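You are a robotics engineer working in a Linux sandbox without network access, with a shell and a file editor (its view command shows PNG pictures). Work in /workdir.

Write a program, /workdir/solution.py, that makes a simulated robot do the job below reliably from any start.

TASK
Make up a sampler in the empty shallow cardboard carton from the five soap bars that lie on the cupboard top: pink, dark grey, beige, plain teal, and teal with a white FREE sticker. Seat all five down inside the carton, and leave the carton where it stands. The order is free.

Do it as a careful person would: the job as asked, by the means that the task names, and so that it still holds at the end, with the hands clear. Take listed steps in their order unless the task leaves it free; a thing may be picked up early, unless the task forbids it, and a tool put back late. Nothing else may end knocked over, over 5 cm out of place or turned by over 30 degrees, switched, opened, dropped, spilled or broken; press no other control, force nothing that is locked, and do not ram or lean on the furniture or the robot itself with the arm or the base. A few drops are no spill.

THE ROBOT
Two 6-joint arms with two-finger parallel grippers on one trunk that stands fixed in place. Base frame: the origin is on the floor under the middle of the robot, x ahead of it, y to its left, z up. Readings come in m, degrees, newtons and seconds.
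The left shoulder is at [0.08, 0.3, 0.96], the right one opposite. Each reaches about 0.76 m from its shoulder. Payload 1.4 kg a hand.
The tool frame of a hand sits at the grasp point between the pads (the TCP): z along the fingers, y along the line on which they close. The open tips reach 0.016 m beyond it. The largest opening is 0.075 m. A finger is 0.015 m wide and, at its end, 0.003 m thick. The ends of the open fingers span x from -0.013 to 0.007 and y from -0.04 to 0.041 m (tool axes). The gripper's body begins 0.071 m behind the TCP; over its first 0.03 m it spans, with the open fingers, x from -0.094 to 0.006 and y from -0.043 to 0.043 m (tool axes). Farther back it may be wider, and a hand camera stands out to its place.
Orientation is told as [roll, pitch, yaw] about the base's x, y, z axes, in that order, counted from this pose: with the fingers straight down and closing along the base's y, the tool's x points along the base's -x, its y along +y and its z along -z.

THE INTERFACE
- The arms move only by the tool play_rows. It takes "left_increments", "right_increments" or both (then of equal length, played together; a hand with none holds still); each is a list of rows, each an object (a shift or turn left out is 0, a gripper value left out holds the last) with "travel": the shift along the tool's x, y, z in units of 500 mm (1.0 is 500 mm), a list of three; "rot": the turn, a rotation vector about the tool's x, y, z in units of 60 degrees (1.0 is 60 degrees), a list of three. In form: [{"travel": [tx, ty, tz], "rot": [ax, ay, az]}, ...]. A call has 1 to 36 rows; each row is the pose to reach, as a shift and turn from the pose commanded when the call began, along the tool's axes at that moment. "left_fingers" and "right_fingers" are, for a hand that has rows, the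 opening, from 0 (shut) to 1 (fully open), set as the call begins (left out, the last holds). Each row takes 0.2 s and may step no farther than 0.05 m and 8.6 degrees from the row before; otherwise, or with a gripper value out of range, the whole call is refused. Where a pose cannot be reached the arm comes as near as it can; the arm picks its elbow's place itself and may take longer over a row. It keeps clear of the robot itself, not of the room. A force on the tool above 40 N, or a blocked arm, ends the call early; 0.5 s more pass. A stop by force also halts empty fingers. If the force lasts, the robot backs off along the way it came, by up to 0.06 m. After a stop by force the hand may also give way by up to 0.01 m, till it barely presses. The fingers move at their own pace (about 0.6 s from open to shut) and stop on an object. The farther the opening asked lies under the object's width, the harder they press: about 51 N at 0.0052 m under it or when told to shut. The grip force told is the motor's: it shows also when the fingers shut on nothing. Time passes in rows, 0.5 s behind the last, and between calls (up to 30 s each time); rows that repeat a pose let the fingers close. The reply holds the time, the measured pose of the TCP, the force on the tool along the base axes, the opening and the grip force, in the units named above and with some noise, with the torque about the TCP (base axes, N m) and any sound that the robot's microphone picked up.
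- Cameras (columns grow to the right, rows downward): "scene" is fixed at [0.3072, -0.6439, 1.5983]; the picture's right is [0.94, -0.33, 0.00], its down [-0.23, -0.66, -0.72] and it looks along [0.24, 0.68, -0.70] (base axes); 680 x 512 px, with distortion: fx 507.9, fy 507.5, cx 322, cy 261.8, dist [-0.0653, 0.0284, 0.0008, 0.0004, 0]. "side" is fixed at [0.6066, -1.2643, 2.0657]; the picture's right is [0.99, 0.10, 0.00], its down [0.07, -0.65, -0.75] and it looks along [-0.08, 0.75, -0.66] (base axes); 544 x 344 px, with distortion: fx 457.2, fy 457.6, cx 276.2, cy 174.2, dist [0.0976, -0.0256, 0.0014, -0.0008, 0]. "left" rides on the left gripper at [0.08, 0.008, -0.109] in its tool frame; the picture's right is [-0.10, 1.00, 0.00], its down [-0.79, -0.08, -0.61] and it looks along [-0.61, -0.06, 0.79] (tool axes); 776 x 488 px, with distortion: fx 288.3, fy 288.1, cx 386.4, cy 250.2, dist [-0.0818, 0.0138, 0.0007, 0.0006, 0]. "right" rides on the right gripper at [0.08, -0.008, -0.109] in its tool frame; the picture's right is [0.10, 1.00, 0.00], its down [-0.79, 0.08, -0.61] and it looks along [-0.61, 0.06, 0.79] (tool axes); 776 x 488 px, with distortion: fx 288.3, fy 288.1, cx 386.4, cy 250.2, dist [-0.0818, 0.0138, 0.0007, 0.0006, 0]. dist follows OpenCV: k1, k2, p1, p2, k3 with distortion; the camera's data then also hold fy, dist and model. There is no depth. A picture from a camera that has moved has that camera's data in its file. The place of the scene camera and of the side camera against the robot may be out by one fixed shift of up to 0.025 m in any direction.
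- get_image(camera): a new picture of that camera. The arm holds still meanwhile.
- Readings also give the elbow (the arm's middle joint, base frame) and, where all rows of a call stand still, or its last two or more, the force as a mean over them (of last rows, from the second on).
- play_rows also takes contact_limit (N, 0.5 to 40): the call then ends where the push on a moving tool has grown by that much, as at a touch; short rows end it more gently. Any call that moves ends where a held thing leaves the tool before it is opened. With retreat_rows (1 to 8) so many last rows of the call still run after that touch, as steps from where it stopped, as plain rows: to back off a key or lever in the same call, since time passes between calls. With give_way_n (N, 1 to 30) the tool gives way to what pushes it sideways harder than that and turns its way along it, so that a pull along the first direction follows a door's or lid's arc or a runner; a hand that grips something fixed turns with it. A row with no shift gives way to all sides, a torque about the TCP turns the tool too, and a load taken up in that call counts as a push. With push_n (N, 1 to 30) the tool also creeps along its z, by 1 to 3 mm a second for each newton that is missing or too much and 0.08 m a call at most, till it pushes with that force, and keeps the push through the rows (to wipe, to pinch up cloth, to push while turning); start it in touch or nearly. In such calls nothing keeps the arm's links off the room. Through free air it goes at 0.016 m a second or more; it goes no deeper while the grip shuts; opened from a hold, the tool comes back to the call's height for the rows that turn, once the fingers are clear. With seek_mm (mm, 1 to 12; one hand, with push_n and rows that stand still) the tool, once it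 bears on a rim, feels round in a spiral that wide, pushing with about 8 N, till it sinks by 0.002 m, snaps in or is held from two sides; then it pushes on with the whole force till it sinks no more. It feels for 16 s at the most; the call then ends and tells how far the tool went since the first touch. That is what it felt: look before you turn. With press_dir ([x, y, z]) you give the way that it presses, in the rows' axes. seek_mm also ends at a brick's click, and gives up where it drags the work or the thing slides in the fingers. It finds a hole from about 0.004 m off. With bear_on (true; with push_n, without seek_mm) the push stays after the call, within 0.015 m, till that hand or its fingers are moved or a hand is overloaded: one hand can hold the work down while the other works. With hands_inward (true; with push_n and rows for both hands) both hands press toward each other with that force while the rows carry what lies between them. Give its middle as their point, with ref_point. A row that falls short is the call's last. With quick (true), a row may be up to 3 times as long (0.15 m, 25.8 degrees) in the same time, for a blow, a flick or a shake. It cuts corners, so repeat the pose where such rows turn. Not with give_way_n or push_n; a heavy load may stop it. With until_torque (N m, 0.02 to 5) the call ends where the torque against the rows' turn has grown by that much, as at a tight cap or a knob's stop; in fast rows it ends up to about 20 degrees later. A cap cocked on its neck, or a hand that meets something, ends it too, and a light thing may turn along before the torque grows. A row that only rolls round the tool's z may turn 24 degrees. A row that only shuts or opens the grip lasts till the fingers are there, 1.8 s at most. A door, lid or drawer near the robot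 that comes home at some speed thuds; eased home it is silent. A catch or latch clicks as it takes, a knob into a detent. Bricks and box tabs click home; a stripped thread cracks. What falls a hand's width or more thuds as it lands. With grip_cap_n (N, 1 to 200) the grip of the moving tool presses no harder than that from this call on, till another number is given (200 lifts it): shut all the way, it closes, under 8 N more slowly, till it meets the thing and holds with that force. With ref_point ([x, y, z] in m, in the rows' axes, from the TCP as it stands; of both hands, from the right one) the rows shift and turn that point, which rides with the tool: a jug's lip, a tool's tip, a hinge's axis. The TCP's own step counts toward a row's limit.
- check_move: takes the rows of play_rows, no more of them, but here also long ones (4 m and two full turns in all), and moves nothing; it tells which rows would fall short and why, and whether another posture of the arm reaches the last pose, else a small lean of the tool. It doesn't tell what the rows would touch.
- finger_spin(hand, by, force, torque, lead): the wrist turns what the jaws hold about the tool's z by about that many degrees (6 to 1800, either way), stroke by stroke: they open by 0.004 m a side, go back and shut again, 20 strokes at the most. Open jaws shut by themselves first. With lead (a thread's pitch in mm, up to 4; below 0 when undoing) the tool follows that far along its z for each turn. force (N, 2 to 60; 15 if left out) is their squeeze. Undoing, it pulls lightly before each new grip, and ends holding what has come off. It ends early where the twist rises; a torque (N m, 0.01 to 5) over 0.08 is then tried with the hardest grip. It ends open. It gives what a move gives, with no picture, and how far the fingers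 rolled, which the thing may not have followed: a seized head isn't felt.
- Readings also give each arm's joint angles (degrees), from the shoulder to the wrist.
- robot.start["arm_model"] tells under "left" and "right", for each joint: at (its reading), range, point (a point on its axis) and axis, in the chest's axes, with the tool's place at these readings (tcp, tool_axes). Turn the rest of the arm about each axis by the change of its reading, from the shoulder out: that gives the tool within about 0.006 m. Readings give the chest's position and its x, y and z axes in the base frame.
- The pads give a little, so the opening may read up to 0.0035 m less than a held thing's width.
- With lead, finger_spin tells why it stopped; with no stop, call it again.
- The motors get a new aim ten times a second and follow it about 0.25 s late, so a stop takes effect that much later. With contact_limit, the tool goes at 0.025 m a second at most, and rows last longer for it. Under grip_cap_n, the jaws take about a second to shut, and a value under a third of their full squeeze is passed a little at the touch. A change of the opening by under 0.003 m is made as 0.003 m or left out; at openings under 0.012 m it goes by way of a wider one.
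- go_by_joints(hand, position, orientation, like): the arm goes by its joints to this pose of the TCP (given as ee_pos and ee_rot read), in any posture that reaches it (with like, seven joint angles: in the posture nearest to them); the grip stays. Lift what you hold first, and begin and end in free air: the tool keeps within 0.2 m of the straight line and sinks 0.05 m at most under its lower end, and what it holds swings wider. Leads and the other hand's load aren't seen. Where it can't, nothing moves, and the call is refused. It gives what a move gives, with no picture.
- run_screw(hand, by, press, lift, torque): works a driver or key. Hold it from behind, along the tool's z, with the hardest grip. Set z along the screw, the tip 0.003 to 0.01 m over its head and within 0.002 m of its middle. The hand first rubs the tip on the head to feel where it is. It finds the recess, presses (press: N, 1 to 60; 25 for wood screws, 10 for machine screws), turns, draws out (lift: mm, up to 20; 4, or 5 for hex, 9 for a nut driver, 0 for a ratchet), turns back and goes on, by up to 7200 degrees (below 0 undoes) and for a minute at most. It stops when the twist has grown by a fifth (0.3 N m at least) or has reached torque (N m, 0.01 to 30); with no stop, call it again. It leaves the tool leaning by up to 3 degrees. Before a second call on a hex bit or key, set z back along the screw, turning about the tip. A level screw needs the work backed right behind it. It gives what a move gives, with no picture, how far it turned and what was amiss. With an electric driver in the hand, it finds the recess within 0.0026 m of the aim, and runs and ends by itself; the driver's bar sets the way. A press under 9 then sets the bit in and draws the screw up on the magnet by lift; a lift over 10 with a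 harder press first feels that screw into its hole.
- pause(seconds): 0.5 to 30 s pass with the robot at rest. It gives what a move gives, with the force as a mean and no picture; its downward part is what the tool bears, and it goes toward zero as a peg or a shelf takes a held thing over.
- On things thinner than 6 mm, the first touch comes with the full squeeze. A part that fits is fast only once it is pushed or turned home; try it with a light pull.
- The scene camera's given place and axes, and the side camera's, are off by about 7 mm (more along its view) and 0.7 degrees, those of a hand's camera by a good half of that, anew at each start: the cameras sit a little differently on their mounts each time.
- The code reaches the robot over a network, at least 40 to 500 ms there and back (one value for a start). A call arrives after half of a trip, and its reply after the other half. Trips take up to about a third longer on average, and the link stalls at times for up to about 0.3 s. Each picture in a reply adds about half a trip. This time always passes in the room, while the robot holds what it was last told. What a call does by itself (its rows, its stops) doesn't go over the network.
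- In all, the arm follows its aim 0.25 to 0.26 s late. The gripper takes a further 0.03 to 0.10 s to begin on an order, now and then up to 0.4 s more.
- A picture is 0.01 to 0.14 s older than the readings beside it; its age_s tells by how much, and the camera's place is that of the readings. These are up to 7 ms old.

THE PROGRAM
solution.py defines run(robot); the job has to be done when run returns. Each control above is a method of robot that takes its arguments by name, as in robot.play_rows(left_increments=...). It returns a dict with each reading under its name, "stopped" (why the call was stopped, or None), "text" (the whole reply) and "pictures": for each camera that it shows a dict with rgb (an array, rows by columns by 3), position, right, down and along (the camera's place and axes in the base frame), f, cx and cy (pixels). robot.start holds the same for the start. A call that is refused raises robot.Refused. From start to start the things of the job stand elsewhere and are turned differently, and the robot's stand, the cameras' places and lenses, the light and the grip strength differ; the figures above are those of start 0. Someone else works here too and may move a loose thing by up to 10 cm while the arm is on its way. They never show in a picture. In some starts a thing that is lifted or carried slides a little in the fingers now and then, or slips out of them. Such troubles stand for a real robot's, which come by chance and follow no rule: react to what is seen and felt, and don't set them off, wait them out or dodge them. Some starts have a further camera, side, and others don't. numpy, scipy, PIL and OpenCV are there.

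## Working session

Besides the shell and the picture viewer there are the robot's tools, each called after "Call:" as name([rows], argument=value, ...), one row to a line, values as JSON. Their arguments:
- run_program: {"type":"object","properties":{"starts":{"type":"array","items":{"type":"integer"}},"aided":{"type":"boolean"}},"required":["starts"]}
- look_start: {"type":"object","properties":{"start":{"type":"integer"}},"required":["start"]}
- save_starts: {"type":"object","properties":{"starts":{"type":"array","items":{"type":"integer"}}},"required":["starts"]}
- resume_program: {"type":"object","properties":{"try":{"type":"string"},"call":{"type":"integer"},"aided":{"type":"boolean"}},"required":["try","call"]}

Start 0 reads:
t: 0.0
left_ee_pos: [0.3967, 0.3026, 0.8845]
left_ee_rot: [0.2, 0.1, 0.0]
left_force: [0.0, 0.1, 0.9]
left_moment: [0.0, 0.0, -0.01]
left_width: 0.0751
left_gripper_force: 0.1
left_joint angles: [-0.3, 26.7, 0.0, 93.3, 60.0, 90.2, -0.2]
left_elbow: [0.199, 0.3012, 1.1961]
right_ee_pos: [0.3973, -0.3002, 0.8827]
right_ee_rot: [0.5, 0.0, 0.0]
right_force: [0.7, -0.4, 0.2]
right_moment: [0.0, -0.02, -0.02]
right_width: 0.0751
right_gripper_force: 0.1
right_joint angles: [-0.3, 26.9, 0.0, 93.5, 59.5, 89.5, -0.2]
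right_elbow: [0.2001, -0.301, 1.1951]
chest position: [0.0001, 0.0002, 0.96]
chest axes: [[1.0, 0.0, 0.0], [0.0, 1.0, 0.0], [0.0, 0.0, 1.0]]
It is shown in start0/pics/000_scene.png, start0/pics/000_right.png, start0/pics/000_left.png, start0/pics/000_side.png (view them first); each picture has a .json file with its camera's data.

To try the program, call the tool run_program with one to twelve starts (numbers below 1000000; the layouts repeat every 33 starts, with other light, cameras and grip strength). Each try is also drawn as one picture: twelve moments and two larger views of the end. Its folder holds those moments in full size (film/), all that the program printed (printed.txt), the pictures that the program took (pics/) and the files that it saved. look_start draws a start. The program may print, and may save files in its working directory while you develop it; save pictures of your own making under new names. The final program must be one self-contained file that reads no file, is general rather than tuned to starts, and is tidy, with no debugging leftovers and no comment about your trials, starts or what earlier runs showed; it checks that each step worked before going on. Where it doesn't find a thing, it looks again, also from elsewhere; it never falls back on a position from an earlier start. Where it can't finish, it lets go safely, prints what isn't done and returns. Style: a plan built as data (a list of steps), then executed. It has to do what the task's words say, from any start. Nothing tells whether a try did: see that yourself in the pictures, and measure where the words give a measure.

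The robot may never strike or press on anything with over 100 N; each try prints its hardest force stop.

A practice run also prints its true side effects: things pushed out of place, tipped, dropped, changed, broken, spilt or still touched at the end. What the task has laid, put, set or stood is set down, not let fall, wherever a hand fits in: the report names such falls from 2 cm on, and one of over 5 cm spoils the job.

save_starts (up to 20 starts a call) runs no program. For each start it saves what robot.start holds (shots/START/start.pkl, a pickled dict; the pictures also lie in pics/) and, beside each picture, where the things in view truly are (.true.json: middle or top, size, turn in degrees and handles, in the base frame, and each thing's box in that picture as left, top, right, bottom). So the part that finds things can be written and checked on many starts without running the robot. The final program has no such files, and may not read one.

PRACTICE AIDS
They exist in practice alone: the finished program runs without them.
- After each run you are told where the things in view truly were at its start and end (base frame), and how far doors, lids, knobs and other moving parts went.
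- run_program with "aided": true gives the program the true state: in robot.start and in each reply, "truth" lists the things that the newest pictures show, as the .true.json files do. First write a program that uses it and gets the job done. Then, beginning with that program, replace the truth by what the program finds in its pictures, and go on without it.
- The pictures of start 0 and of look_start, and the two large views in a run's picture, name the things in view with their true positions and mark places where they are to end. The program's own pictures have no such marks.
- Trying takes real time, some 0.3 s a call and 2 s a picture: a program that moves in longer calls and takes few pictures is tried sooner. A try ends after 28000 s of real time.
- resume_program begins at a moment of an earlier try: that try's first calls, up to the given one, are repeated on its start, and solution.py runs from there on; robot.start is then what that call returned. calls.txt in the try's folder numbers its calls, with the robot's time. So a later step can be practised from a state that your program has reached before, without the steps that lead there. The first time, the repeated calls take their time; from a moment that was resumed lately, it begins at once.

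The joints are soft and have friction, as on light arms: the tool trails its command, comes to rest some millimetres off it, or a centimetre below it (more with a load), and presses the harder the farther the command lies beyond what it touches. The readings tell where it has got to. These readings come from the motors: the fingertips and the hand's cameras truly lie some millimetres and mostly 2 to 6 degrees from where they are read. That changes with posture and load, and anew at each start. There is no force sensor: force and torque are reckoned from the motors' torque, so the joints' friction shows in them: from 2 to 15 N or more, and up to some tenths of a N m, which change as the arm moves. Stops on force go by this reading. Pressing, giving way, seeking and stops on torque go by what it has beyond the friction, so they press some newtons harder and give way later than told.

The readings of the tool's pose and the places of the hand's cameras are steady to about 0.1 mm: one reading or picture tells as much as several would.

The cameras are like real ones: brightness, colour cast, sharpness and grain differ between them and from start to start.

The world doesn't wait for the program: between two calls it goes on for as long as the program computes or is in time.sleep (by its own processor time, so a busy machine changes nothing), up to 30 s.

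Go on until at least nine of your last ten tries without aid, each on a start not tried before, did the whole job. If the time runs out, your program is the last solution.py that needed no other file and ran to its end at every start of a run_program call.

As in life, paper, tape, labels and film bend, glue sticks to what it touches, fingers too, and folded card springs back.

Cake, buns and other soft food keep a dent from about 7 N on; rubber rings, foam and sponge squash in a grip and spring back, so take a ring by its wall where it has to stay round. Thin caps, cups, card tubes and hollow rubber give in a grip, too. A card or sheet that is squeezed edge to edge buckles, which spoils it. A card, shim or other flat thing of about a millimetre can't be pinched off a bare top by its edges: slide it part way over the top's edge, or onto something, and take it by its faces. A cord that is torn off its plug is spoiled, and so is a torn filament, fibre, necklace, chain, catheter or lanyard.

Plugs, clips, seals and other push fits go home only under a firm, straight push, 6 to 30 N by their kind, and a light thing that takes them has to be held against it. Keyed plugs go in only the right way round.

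```bash
cd /workdir; ls -laR . | head -60; cat start0/pics/*.json; nproc; free -g; python3 -c "import cv2, scipy, numpy; print(cv2.__version__, scipy.__version__, numpy.__version__)"; python3 --version; pip list 2>/dev/null
```

```text
.:
total 16
drwxr-xr-x  4 agent agent 4096 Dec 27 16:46 .
drwxr-xr-x 22 root  root  4096 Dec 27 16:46 ..
drwxr-xr-x  2 agent agent 4096 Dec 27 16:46 pics
drwxr-xr-x  3 agent agent 4096 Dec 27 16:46 start0

./pics:
total 8
drwxr-xr-x 2 agent agent 4096 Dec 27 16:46 .
drwxr-xr-x 4 agent agent 4096 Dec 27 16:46 ..

./start0:
total 12
drwxr-xr-x 3 agent agent 4096 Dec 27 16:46 .
drwxr-xr-x 4 agent agent 4096 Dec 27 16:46 ..
drwxr-xr-x 2 agent agent 4096 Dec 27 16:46 pics

./start0/pics:
total 1776
drwxr-xr-x 2 agent agent   4096 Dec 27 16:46 .
drwxr-xr-x 3 agent agent   4096 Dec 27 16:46 ..
-rw-r--r-- 1 agent agent    274 Jan  1  1970 000_left.json
-rw-r--r-- 1 agent agent 477720 Jan  1  1970 000_left.png
-rw-r--r-- 1 agent agent    276 Jan  1  1970 000_right.json
-rw-r--r-- 1 agent agent 517896 Jan  1  1970 000_right.png
-rw-r--r-- 1 agent agent    277 Jan  1  1970 000_scene.json
-rw-r--r-- 1 agent agent 504201 Jan  1  1970 000_scene.png
-rw-r--r-- 1 agent agent    277 Jan  1  1970 000_side.json
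-rw-r--r-- 1 agent agent 283627 Jan  1  1970 000_side.png
{"position": [0.317, 0.3099, 0.9941], "right": [0.0976, 0.9952, 0.0021], "down": [0.7876, -0.0786, 0.6112], "along": [0.6085, -0.058, -0.7915], "f": 288.3, "cx": 386.4, "cy": 250.2, "fy": 288.1, "dist": [-0.0818, 0.0138, 0.0007, 0.0006, 0], "model": "radial", "age_s": 0.04}{"position": [0.3171, -0.309, 0.9921], "right": [-0.0966, 0.9953, 0.0083], "down": [0.7863, 0.0713, 0.6138], "along": [0.6103, 0.0658, -0.7895], "f": 288.3, "cx": 386.4, "cy": 250.2, "fy": 288.1, "dist": [-0.0818, 0.0138, 0.0007, 0.0006, 0], "model": "radial", "age_s": 0.032}{"position": [0.3072, -0.6439, 1.5983], "right": [0.9427, -0.3336, 0.0], "down": [-0.2324, -0.6566, -0.7176], "along": [0.2394, 0.6765, -0.6965], "f": 507.9, "cx": 322.0, "cy": 261.8, "fy": 507.5, "dist": [-0.0653, 0.0284, 0.0008, 0.0004, 0], "model": "radial", "age_s": 0.086}{"position": [0.6066, -1.2643, 2.0657], "right": [0.9948, 0.1016, 0.0], "down": [0.0668, -0.6545, -0.7531], "along": [-0.0765, 0.7492, -0.6579], "f": 457.2, "cx": 276.2, "cy": 174.2, "fy": 457.6, "dist": [0.0976, -0.0256, 0.0014, -0.0008, 0], "model": "radial", "age_s": 0.047}2
               total        used        free      shared  buff/cache   available
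Mem:               3           0           3           0           0           3
Swap:              0           0           0
4.12.0 1.16.1 2.3.5
Python 3.13.15
```

View /workdir/start0/pics/000_scene.png

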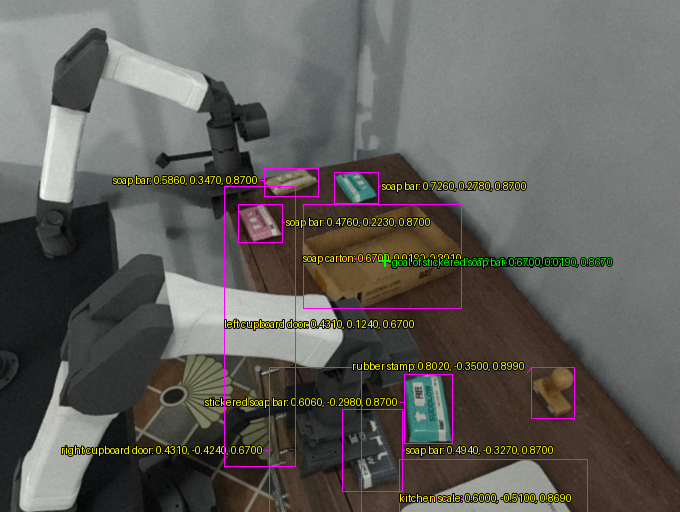

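View /workdir/start0/pics/000_right.png

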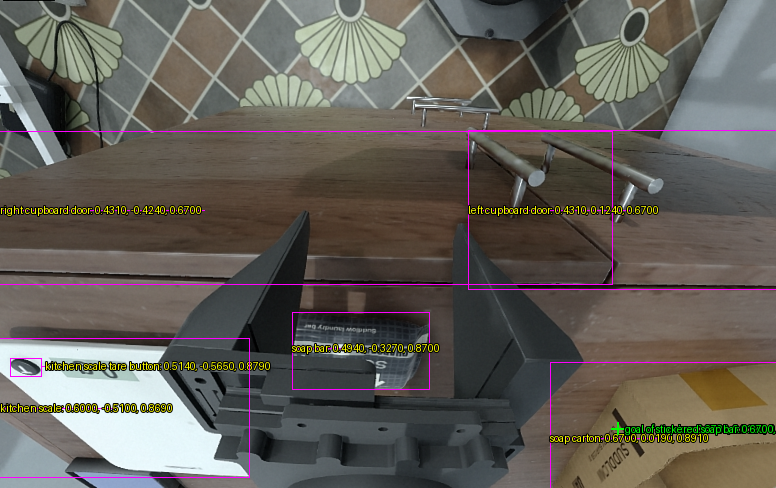

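View /workdir/start0/pics/000_left.png

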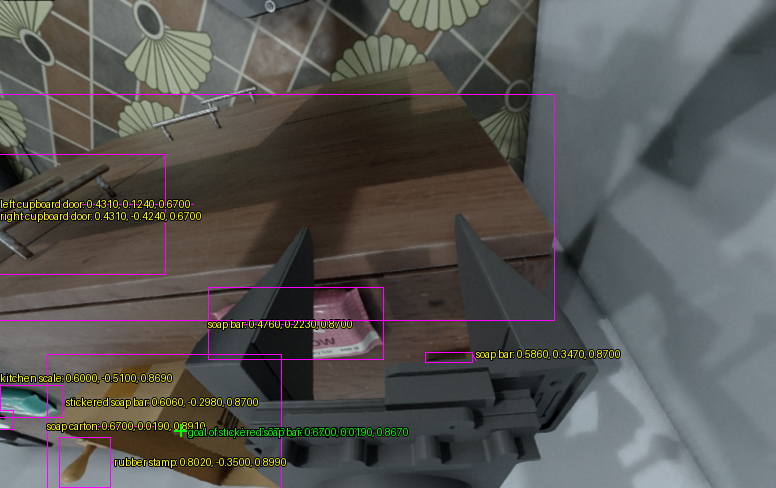

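View /workdir/start0/pics/000_side.png

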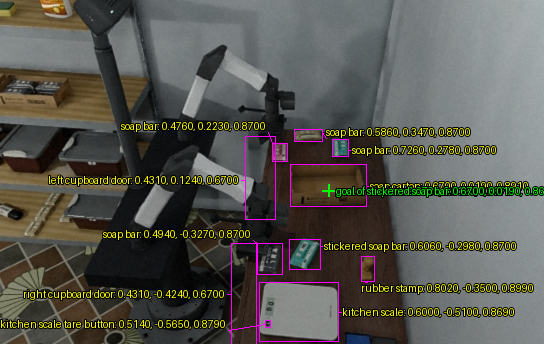

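Call:
save_starts(starts=[0,1,2,3,4,5,6,7,8,9,10,11,12,13,14,15,16,17,18,19])

```text
shots/0: start.pkl, pics/000_scene.true.json, pics/000_right.true.json, pics/000_left.true.json, pics/000_side.true.json
shots/1: start.pkl, pics/000_scene.true.json, pics/000_right.true.json, pics/000_left.true.json, pics/000_side.true.json
shots/2: start.pkl, pics/000_scene.true.json, pics/000_right.true.json, pics/000_left.true.json, pics/000_side.true.json
shots/3: start.pkl, pics/000_scene.true.json, pics/000_right.true.json, pics/000_left.true.json, pics/000_side.true.json
shots/4: start.pkl, pics/000_scene.true.json, pics/000_right.true.json, pics/000_left.true.json, pics/000_side.true.json
shots/5: start.pkl, pics/000_scene.true.json, pics/000_right.true.json, pics/000_left.true.json, pics/000_side.true.json
shots/6: start.pkl, pics/000_scene.true.json, pics/000_right.true.json, pics/000_left.true.json, pics/000_side.true.json
shots/7: start.pkl, pics/000_scene.true.json, pics/000_right.true.json, pics/000_left.true.json, pics/000_side.true.json
shots/8: start.pkl, pics/000_scene.true.json, pics/000_right.true.json, pics/000_left.true.json, pics/000_side.true.json
shots/9: start.pkl, pics/000_scene.true.json, pics/000_right.true.json, pics/000_left.true.json, pics/000_side.true.json
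shots/10: start.pkl, pics/000_scene.true.json, pics/000_right.true.json, pics/000_left.true.json, pics/000_side.true.json
shots/11: start.pkl, pics/000_scene.true.json, pics/000_right.true.json, pics/000_left.true.json, pics/000_side.true.json
shots/12: start.pkl, pics/000_scene.true.json, pics/000_right.true.json, pics/000_left.true.json, pics/000_side.true.json
shots/13: start.pkl, pics/000_scene.true.json, pics/000_right.true.json, pics/000_left.true.json, pics/000_side.true.json
shots/14: start.pkl, pics/000_scene.true.json, pics/000_right.true.json, pics/000_left.true.json, pics/000_side.true.json
shots/15: start.pkl, pics/000_scene.true.json, pics/000_right.true.json, pics/000_left.true.json, pics/000_side.true.json
shots/16: start.pkl, pics/000_scene.true.json, pics/000_right.true.json, pics/000_left.true.json, pics/000_side.true.json
shots/17: start.pkl, pics/000_scene.true.json, pics/000_right.true.json, pics/000_left.true.json, pics/000_side.true.json
shots/18: start.pkl, pics/000_scene.true.json, pics/000_right.true.json, pics/000_left.true.json, pics/000_side.true.json
shots/19: start.pkl, pics/000_scene.true.json, pics/000_right.true.json, pics/000_left.true.json, pics/000_side.true.json
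```

```bash
cd /workdir; ls shots/0 shots/0/pics; cat shots/0/pics/000_scene.true.json; python3 -c "
import pickle
d=pickle.load(open('shots/0/start.pkl','rb'))
for k,v in d.items():
    if k=='pictures':
        for c,p in v.items(): print(c,{kk:(vv if kk!='rgb' else vv.shape) for kk,vv in p.items()})
    else: print(k,repr(v))
"
```

```text
shots/0:
pics
start.pkl

shots/0/pics:
000_left.json
000_left.png
000_left.true.json
000_right.json
000_right.png
000_right.true.json
000_scene.json
000_scene.png
000_scene.true.json
000_side.json
000_side.png
000_side.true.json
{"time_s": 0.0, "things": [{"name": "soap bar", "centre": [0.476, 0.223, 0.87], "size": [0.115, 0.061, 0.021], "yaw": 94.0, "tilt": 0, "foot_top_z": [0.86, 0.881], "box": [238, 204, 282, 242]}, {"name": "soap carton", "centre": [0.67, 0.019, 0.891], "size": [0.262, 0.158, 0.062], "yaw": 8.0, "tilt": 0, "foot_top_z": [0.86, 0.922], "box": [303, 204, 461, 308]}, {"name": "soap bar", "centre": [0.494, -0.327, 0.87], "size": [0.115, 0.061, 0.021], "yaw": -94.0, "tilt": 0, "foot_top_z": [0.86, 0.881], "box": [342, 409, 402, 491]}, {"name": "soap bar", "centre": [0.586, 0.347, 0.87], "size": [0.115, 0.061, 0.021], "yaw": 12.0, "tilt": 0, "foot_top_z": [0.86, 0.881], "box": [264, 168, 318, 196]}, {"name": "soap bar", "centre": [0.726, 0.278, 0.87], "size": [0.115, 0.061, 0.021], "yaw": -88.0, "tilt": 0, "foot_top_z": [0.86, 0.881], "box": [334, 172, 378, 203]}, {"name": "stickered soap bar", "centre": [0.606, -0.298, 0.87], "size": [0.115, 0.061, 0.021], "yaw": 69.0, "tilt": 0, "foot_top_z": [0.86, 0.881], "box": [404, 374, 452, 443]}, {"name": "right cupboard door", "centre": [0.431, -0.424, 0.67], "handles": [[0.384, -0.196, 0.73]], "moves": "turns", "axis": [0.0, 0.0, 1.0], "pivot": [0.422, -0.699, 0.67], "now":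 0.0, "shut_open": [0.0, 108.0], "box": [269, 367, 361, 538]}, {"name": "left cupboard door", "centre": [0.431, 0.124, 0.67], "handles": [[0.384, -0.103, 0.73]], "moves": "turns", "axis": [0.0, 0.0, -1.0], "pivot": [0.422, 0.398, 0.67], "now": 0.0, "shut_open": [0.0, 108.0], "box": [224, 186, 295, 466]}, {"name": "kitchen scale tare button", "centre": [0.514, -0.565, 0.879], "handles": [[0.514, -0.565, 0.881]], "moves": "slides", "axis": [0.0, 0.0, -1.0], "now": -0.0, "shut_open": [0.0, 0.002]}, {"name": "kitchen scale", "centre": [0.6, -0.51, 0.869], "size": [0.17, 0.22, 0.018], "yaw": -90.0, "tilt": 0, "foot_top_z": [0.86, 0.878], "box": [399, 459, 587, 538]}, {"name": "rubber stamp", "centre": [0.802, -0.35, 0.899], "size": [0.062, 0.032, 0.078], "yaw": -90.0, "tilt": 0, "foot_top_z": [0.86, 0.938], "handles": [[0.802, -0.35, 0.921]], "box": [531, 367, 574, 418]}]}stopped None
text 't: 0.0\nleft_ee_pos: [0.3967, 0.3026, 0.8845]\nleft_ee_rot: [0.2, 0.1, 0.0]\nleft_force: [0.0, 0.1, 0.9]\nleft_moment: [0.0, 0.0, -0.01]\nleft_width: 0.0751\nleft_gripper_force: 0.1\nleft_joint angles: [-0.3, 26.7, 0.0, 93.3, 60.0, 90.2, -0.2]\nleft_elbow: [0.199, 0.3012, 1.1961]\nright_ee_pos: [0.3973, -0.3002, 0.8827]\nright_ee_rot: [0.5, 0.0, 0.0]\nright_force: [0.7, -0.4, 0.2]\nright_moment: [0.0, -0.02, -0.02]\nright_width: 0.0751\nright_gripper_force: 0.1\nright_joint angles: [-0.3, 26.9, 0.0, 93.5, 59.5, 89.5, -0.2]\nright_elbow: [0.2001, -0.301, 1.1951]\nchest position: [0.0001, 0.0002, 0.96]\nchest axes: [[1.0, 0.0, 0.0], [0.0, 1.0, 0.0], [0.0, 0.0, 1.0]]'
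t 0.0
left_ee_pos [0.3967, 0.3026, 0.8845]
left_ee_rot [0.2, 0.1, 0.0]
left_force [0.0, 0.1, 0.9]
left_moment [0.0, 0.0, -0.01]
left_width 0.0751
left_gripper_force 0.1
left_joint angles [-0.3, 26.7, 0.0, 93.3, 60.0, 90.2, -0.2]
left_elbow [0.199, 0.3012, 1.1961]
right_ee_pos [0.3973, -0.3002, 0.8827]
right_ee_rot [0.5, 0.0, 0.0]
right_force [0.7, -0.4, 0.2]
right_moment [0.0, -0.02, -0.02]
right_width 0.0751
right_gripper_force 0.1
right_joint angles [-0.3, 26.9, 0.0, 93.5, 59.5, 89.5, -0.2]
right_elbow [0.2001, -0.301, 1.1951]
chest position [0.0001, 0.0002, 0.96]
chest axes [[1.0, 0.0, 0.0], [0.0, 1.0, 0.0], [0.0, 0.0, 1.0]]
scene {'position': array([ 0.3072, -0.6439,  1.5983]), 'right': array([ 0.9427, -0.3336,  0.    ]), 'down': array([-0.2324, -0.6566, -0.7176]), 'along': array([ 0.2394,  0.6765, -0.6965]), 'f': 507.9, 'cx': 322.0, 'cy': 261.8, 'fy': 507.5, 'dist': array([-0.0653,  0.0284,  0.0008,  0.0004,  0.    ]), 'model': 'radial', 'age_s': 0.086, 'rgb': (512, 680, 3)}
right {'position': array([ 0.3171, -0.309 ,  0.9921]), 'right': array([-0.0966,  0.9953,  0.0083]), 'down': array([0.7863, 0.0713, 0.6138]), 'along': array([ 0.6103,  0.0658, -0.7895]), 'f': 288.3, 'cx': 386.4, 'cy': 250.2, 'fy': 288.1, 'dist': array([-0.0818,  0.0138,  0.0007,  0.0006,  0.    ]), 'model': 'radial', 'age_s': 0.032, 'rgb': (488, 776, 3)}
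left {'position': array([0.317 , 0.3099, 0.9941]), 'right': array([0.0976, 0.9952, 0.0021]), 'down': array([ 0.7876, -0.0786,  0.6112]), 'along': array([ 0.6085, -0.058 , -0.7915]), 'f': 288.3, 'cx': 386.4, 'cy': 250.2, 'fy': 288.1, 'dist': array([-0.0818,  0.0138,  0.0007,  0.0006,  0.    ]), 'model': 'radial', 'age_s': 0.04, 'rgb': (488, 776, 3)}
side {'position': array([ 0.6066, -1.2643,  2.0657]), 'right': array([0.9948, 0.1016, 0.    ]), 'down': array([ 0.0668, -0.6545, -0.7531]), 'along': array([-0.0765,  0.7492, -0.6579]), 'f': 457.2, 'cx': 276.2, 'cy': 174.2, 'fy': 457.6, 'dist': array([ 0.0976, -0.0256,  0.0014, -0.0008,  0.    ]), 'model': 'radial', 'age_s': 0.047, 'rgb': (344, 544, 3)}
arm_model {'left': {'at': [-0.28, 26.74, 0.0, 93.34, 59.98, 90.18, -0.24], 'range': [[-148.0, 173.0], [-88.0, 118.0], [0.0, 0.0], [2.0, 175.0], [-88.0, 88.0], [2.0, 178.0], [-118.0, 118.0]], 'point': [[0.06, 0.3, -0.0409], [0.08, 0.3001, 0.0], [0.08, 0.3001, 0.0], [0.1988, 0.3007, 0.2358], [0.4409, 0.3019, 0.1649], [0.4803, 0.3021, 0.0908], [0.4407, 0.302, 0.0556]], 'axis': [[0.0, 0.0, -1.0], [-0.0049, 1.0, 0.0], [0.0, 0.0, 0.0], [-0.0049, 1.0, 0.0], [-0.0049, 1.0, 0.0], [1.0, 0.0049, -0.0012], [0.0012, -0.0031, 1.0]], 'slides': [False, False, False, False, False, False, False], 'tcp': [0.3966, 0.3024, -0.0754], 'tool_axes': [[-1.0, -0.0008, 0.0012], [-0.0008, 1.0, 0.0031], [-0.0012, 0.0031, -1.0]]}, 'right': {'at': [-0.25, 26.94, 0.0, 93.48, 59.53, 89.46, -0.25], 'range': [[-148.0, 173.0], [-88.0, 118.0], [0.0, 0.0], [2.0, 175.0], [-88.0, 88.0], [2.0, 178.0], [-118.0, 118.0]], 'point': [[0.06, -0.3, -0.0409], [0.08, -0.3001, 0.0], [0.08, -0.3001, 0.0], [0.1996, -0.3006, 0.2354], [0.4413, -0.3016, 0.163], [0.4808, -0.3018, 0.0891], [0.4413, -0.3013, 0.0537]], 'axis': [[0.0, 0.0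, 1.0], [0.0044, 1.0, 0.0], [0.0, 0.0, 0.0], [0.0044, 1.0, 0.0], [0.0044, 1.0, 0.0], [-1.0, 0.0044, -0.0008], [0.0009, 0.0094, -1.0]], 'slides': [False, False, False, False, False, False, False], 'tcp': [0.3975, -0.3001, -0.0773], 'tool_axes': [[-1.0, 0.0001, -0.0009], [0.0001, 1.0, 0.0094], [0.0009, 0.0094, -1.0]]}}
```

```bash
cd /workdir; mkdir -p dev view; cat > dev/mont.py <<'E'
import pickle, cv2, numpy as np, sys
def load(s): return pickle.load(open(f'/workdir/shots/{s}/start.pkl','rb'))
if __name__=='__main__':
    cam=sys.argv[1]; ss=[int(a) for a in sys.argv[3:]]
    ims=[]
    for s in ss:
        d=load(s)
        if cam not in d['pictures']: continue
        im=d['pictures'][cam]['rgb'][:,:,::-1].copy()
        im=cv2.resize(im,(680,int(im.shape[0]*680/im.shape[1])))
        o=np.zeros((520,680,3),np.uint8); o[:min(520,im.shape[0])]=im[:520]
        cv2.putText(o,str(s),(10,30),0,1,(0,255,255),2); ims.append(o)
    while len(ims)%3: ims.append(ims[0]*0)
    cv2.imwrite(sys.argv[2],np.vstack([np.hstack(ims[i:i+3]) for i in range(0,len(ims),3)]))
E
python3 dev/mont.py scene view/m0.png 0 1 2 3 4 5; python3 dev/mont.py scene view/m1.png 6 7 8 9 10 11;  python3 dev/mont.py scene view/m2.png 12 13 14 15 16 17 18 19
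```

```text
(no output)
```

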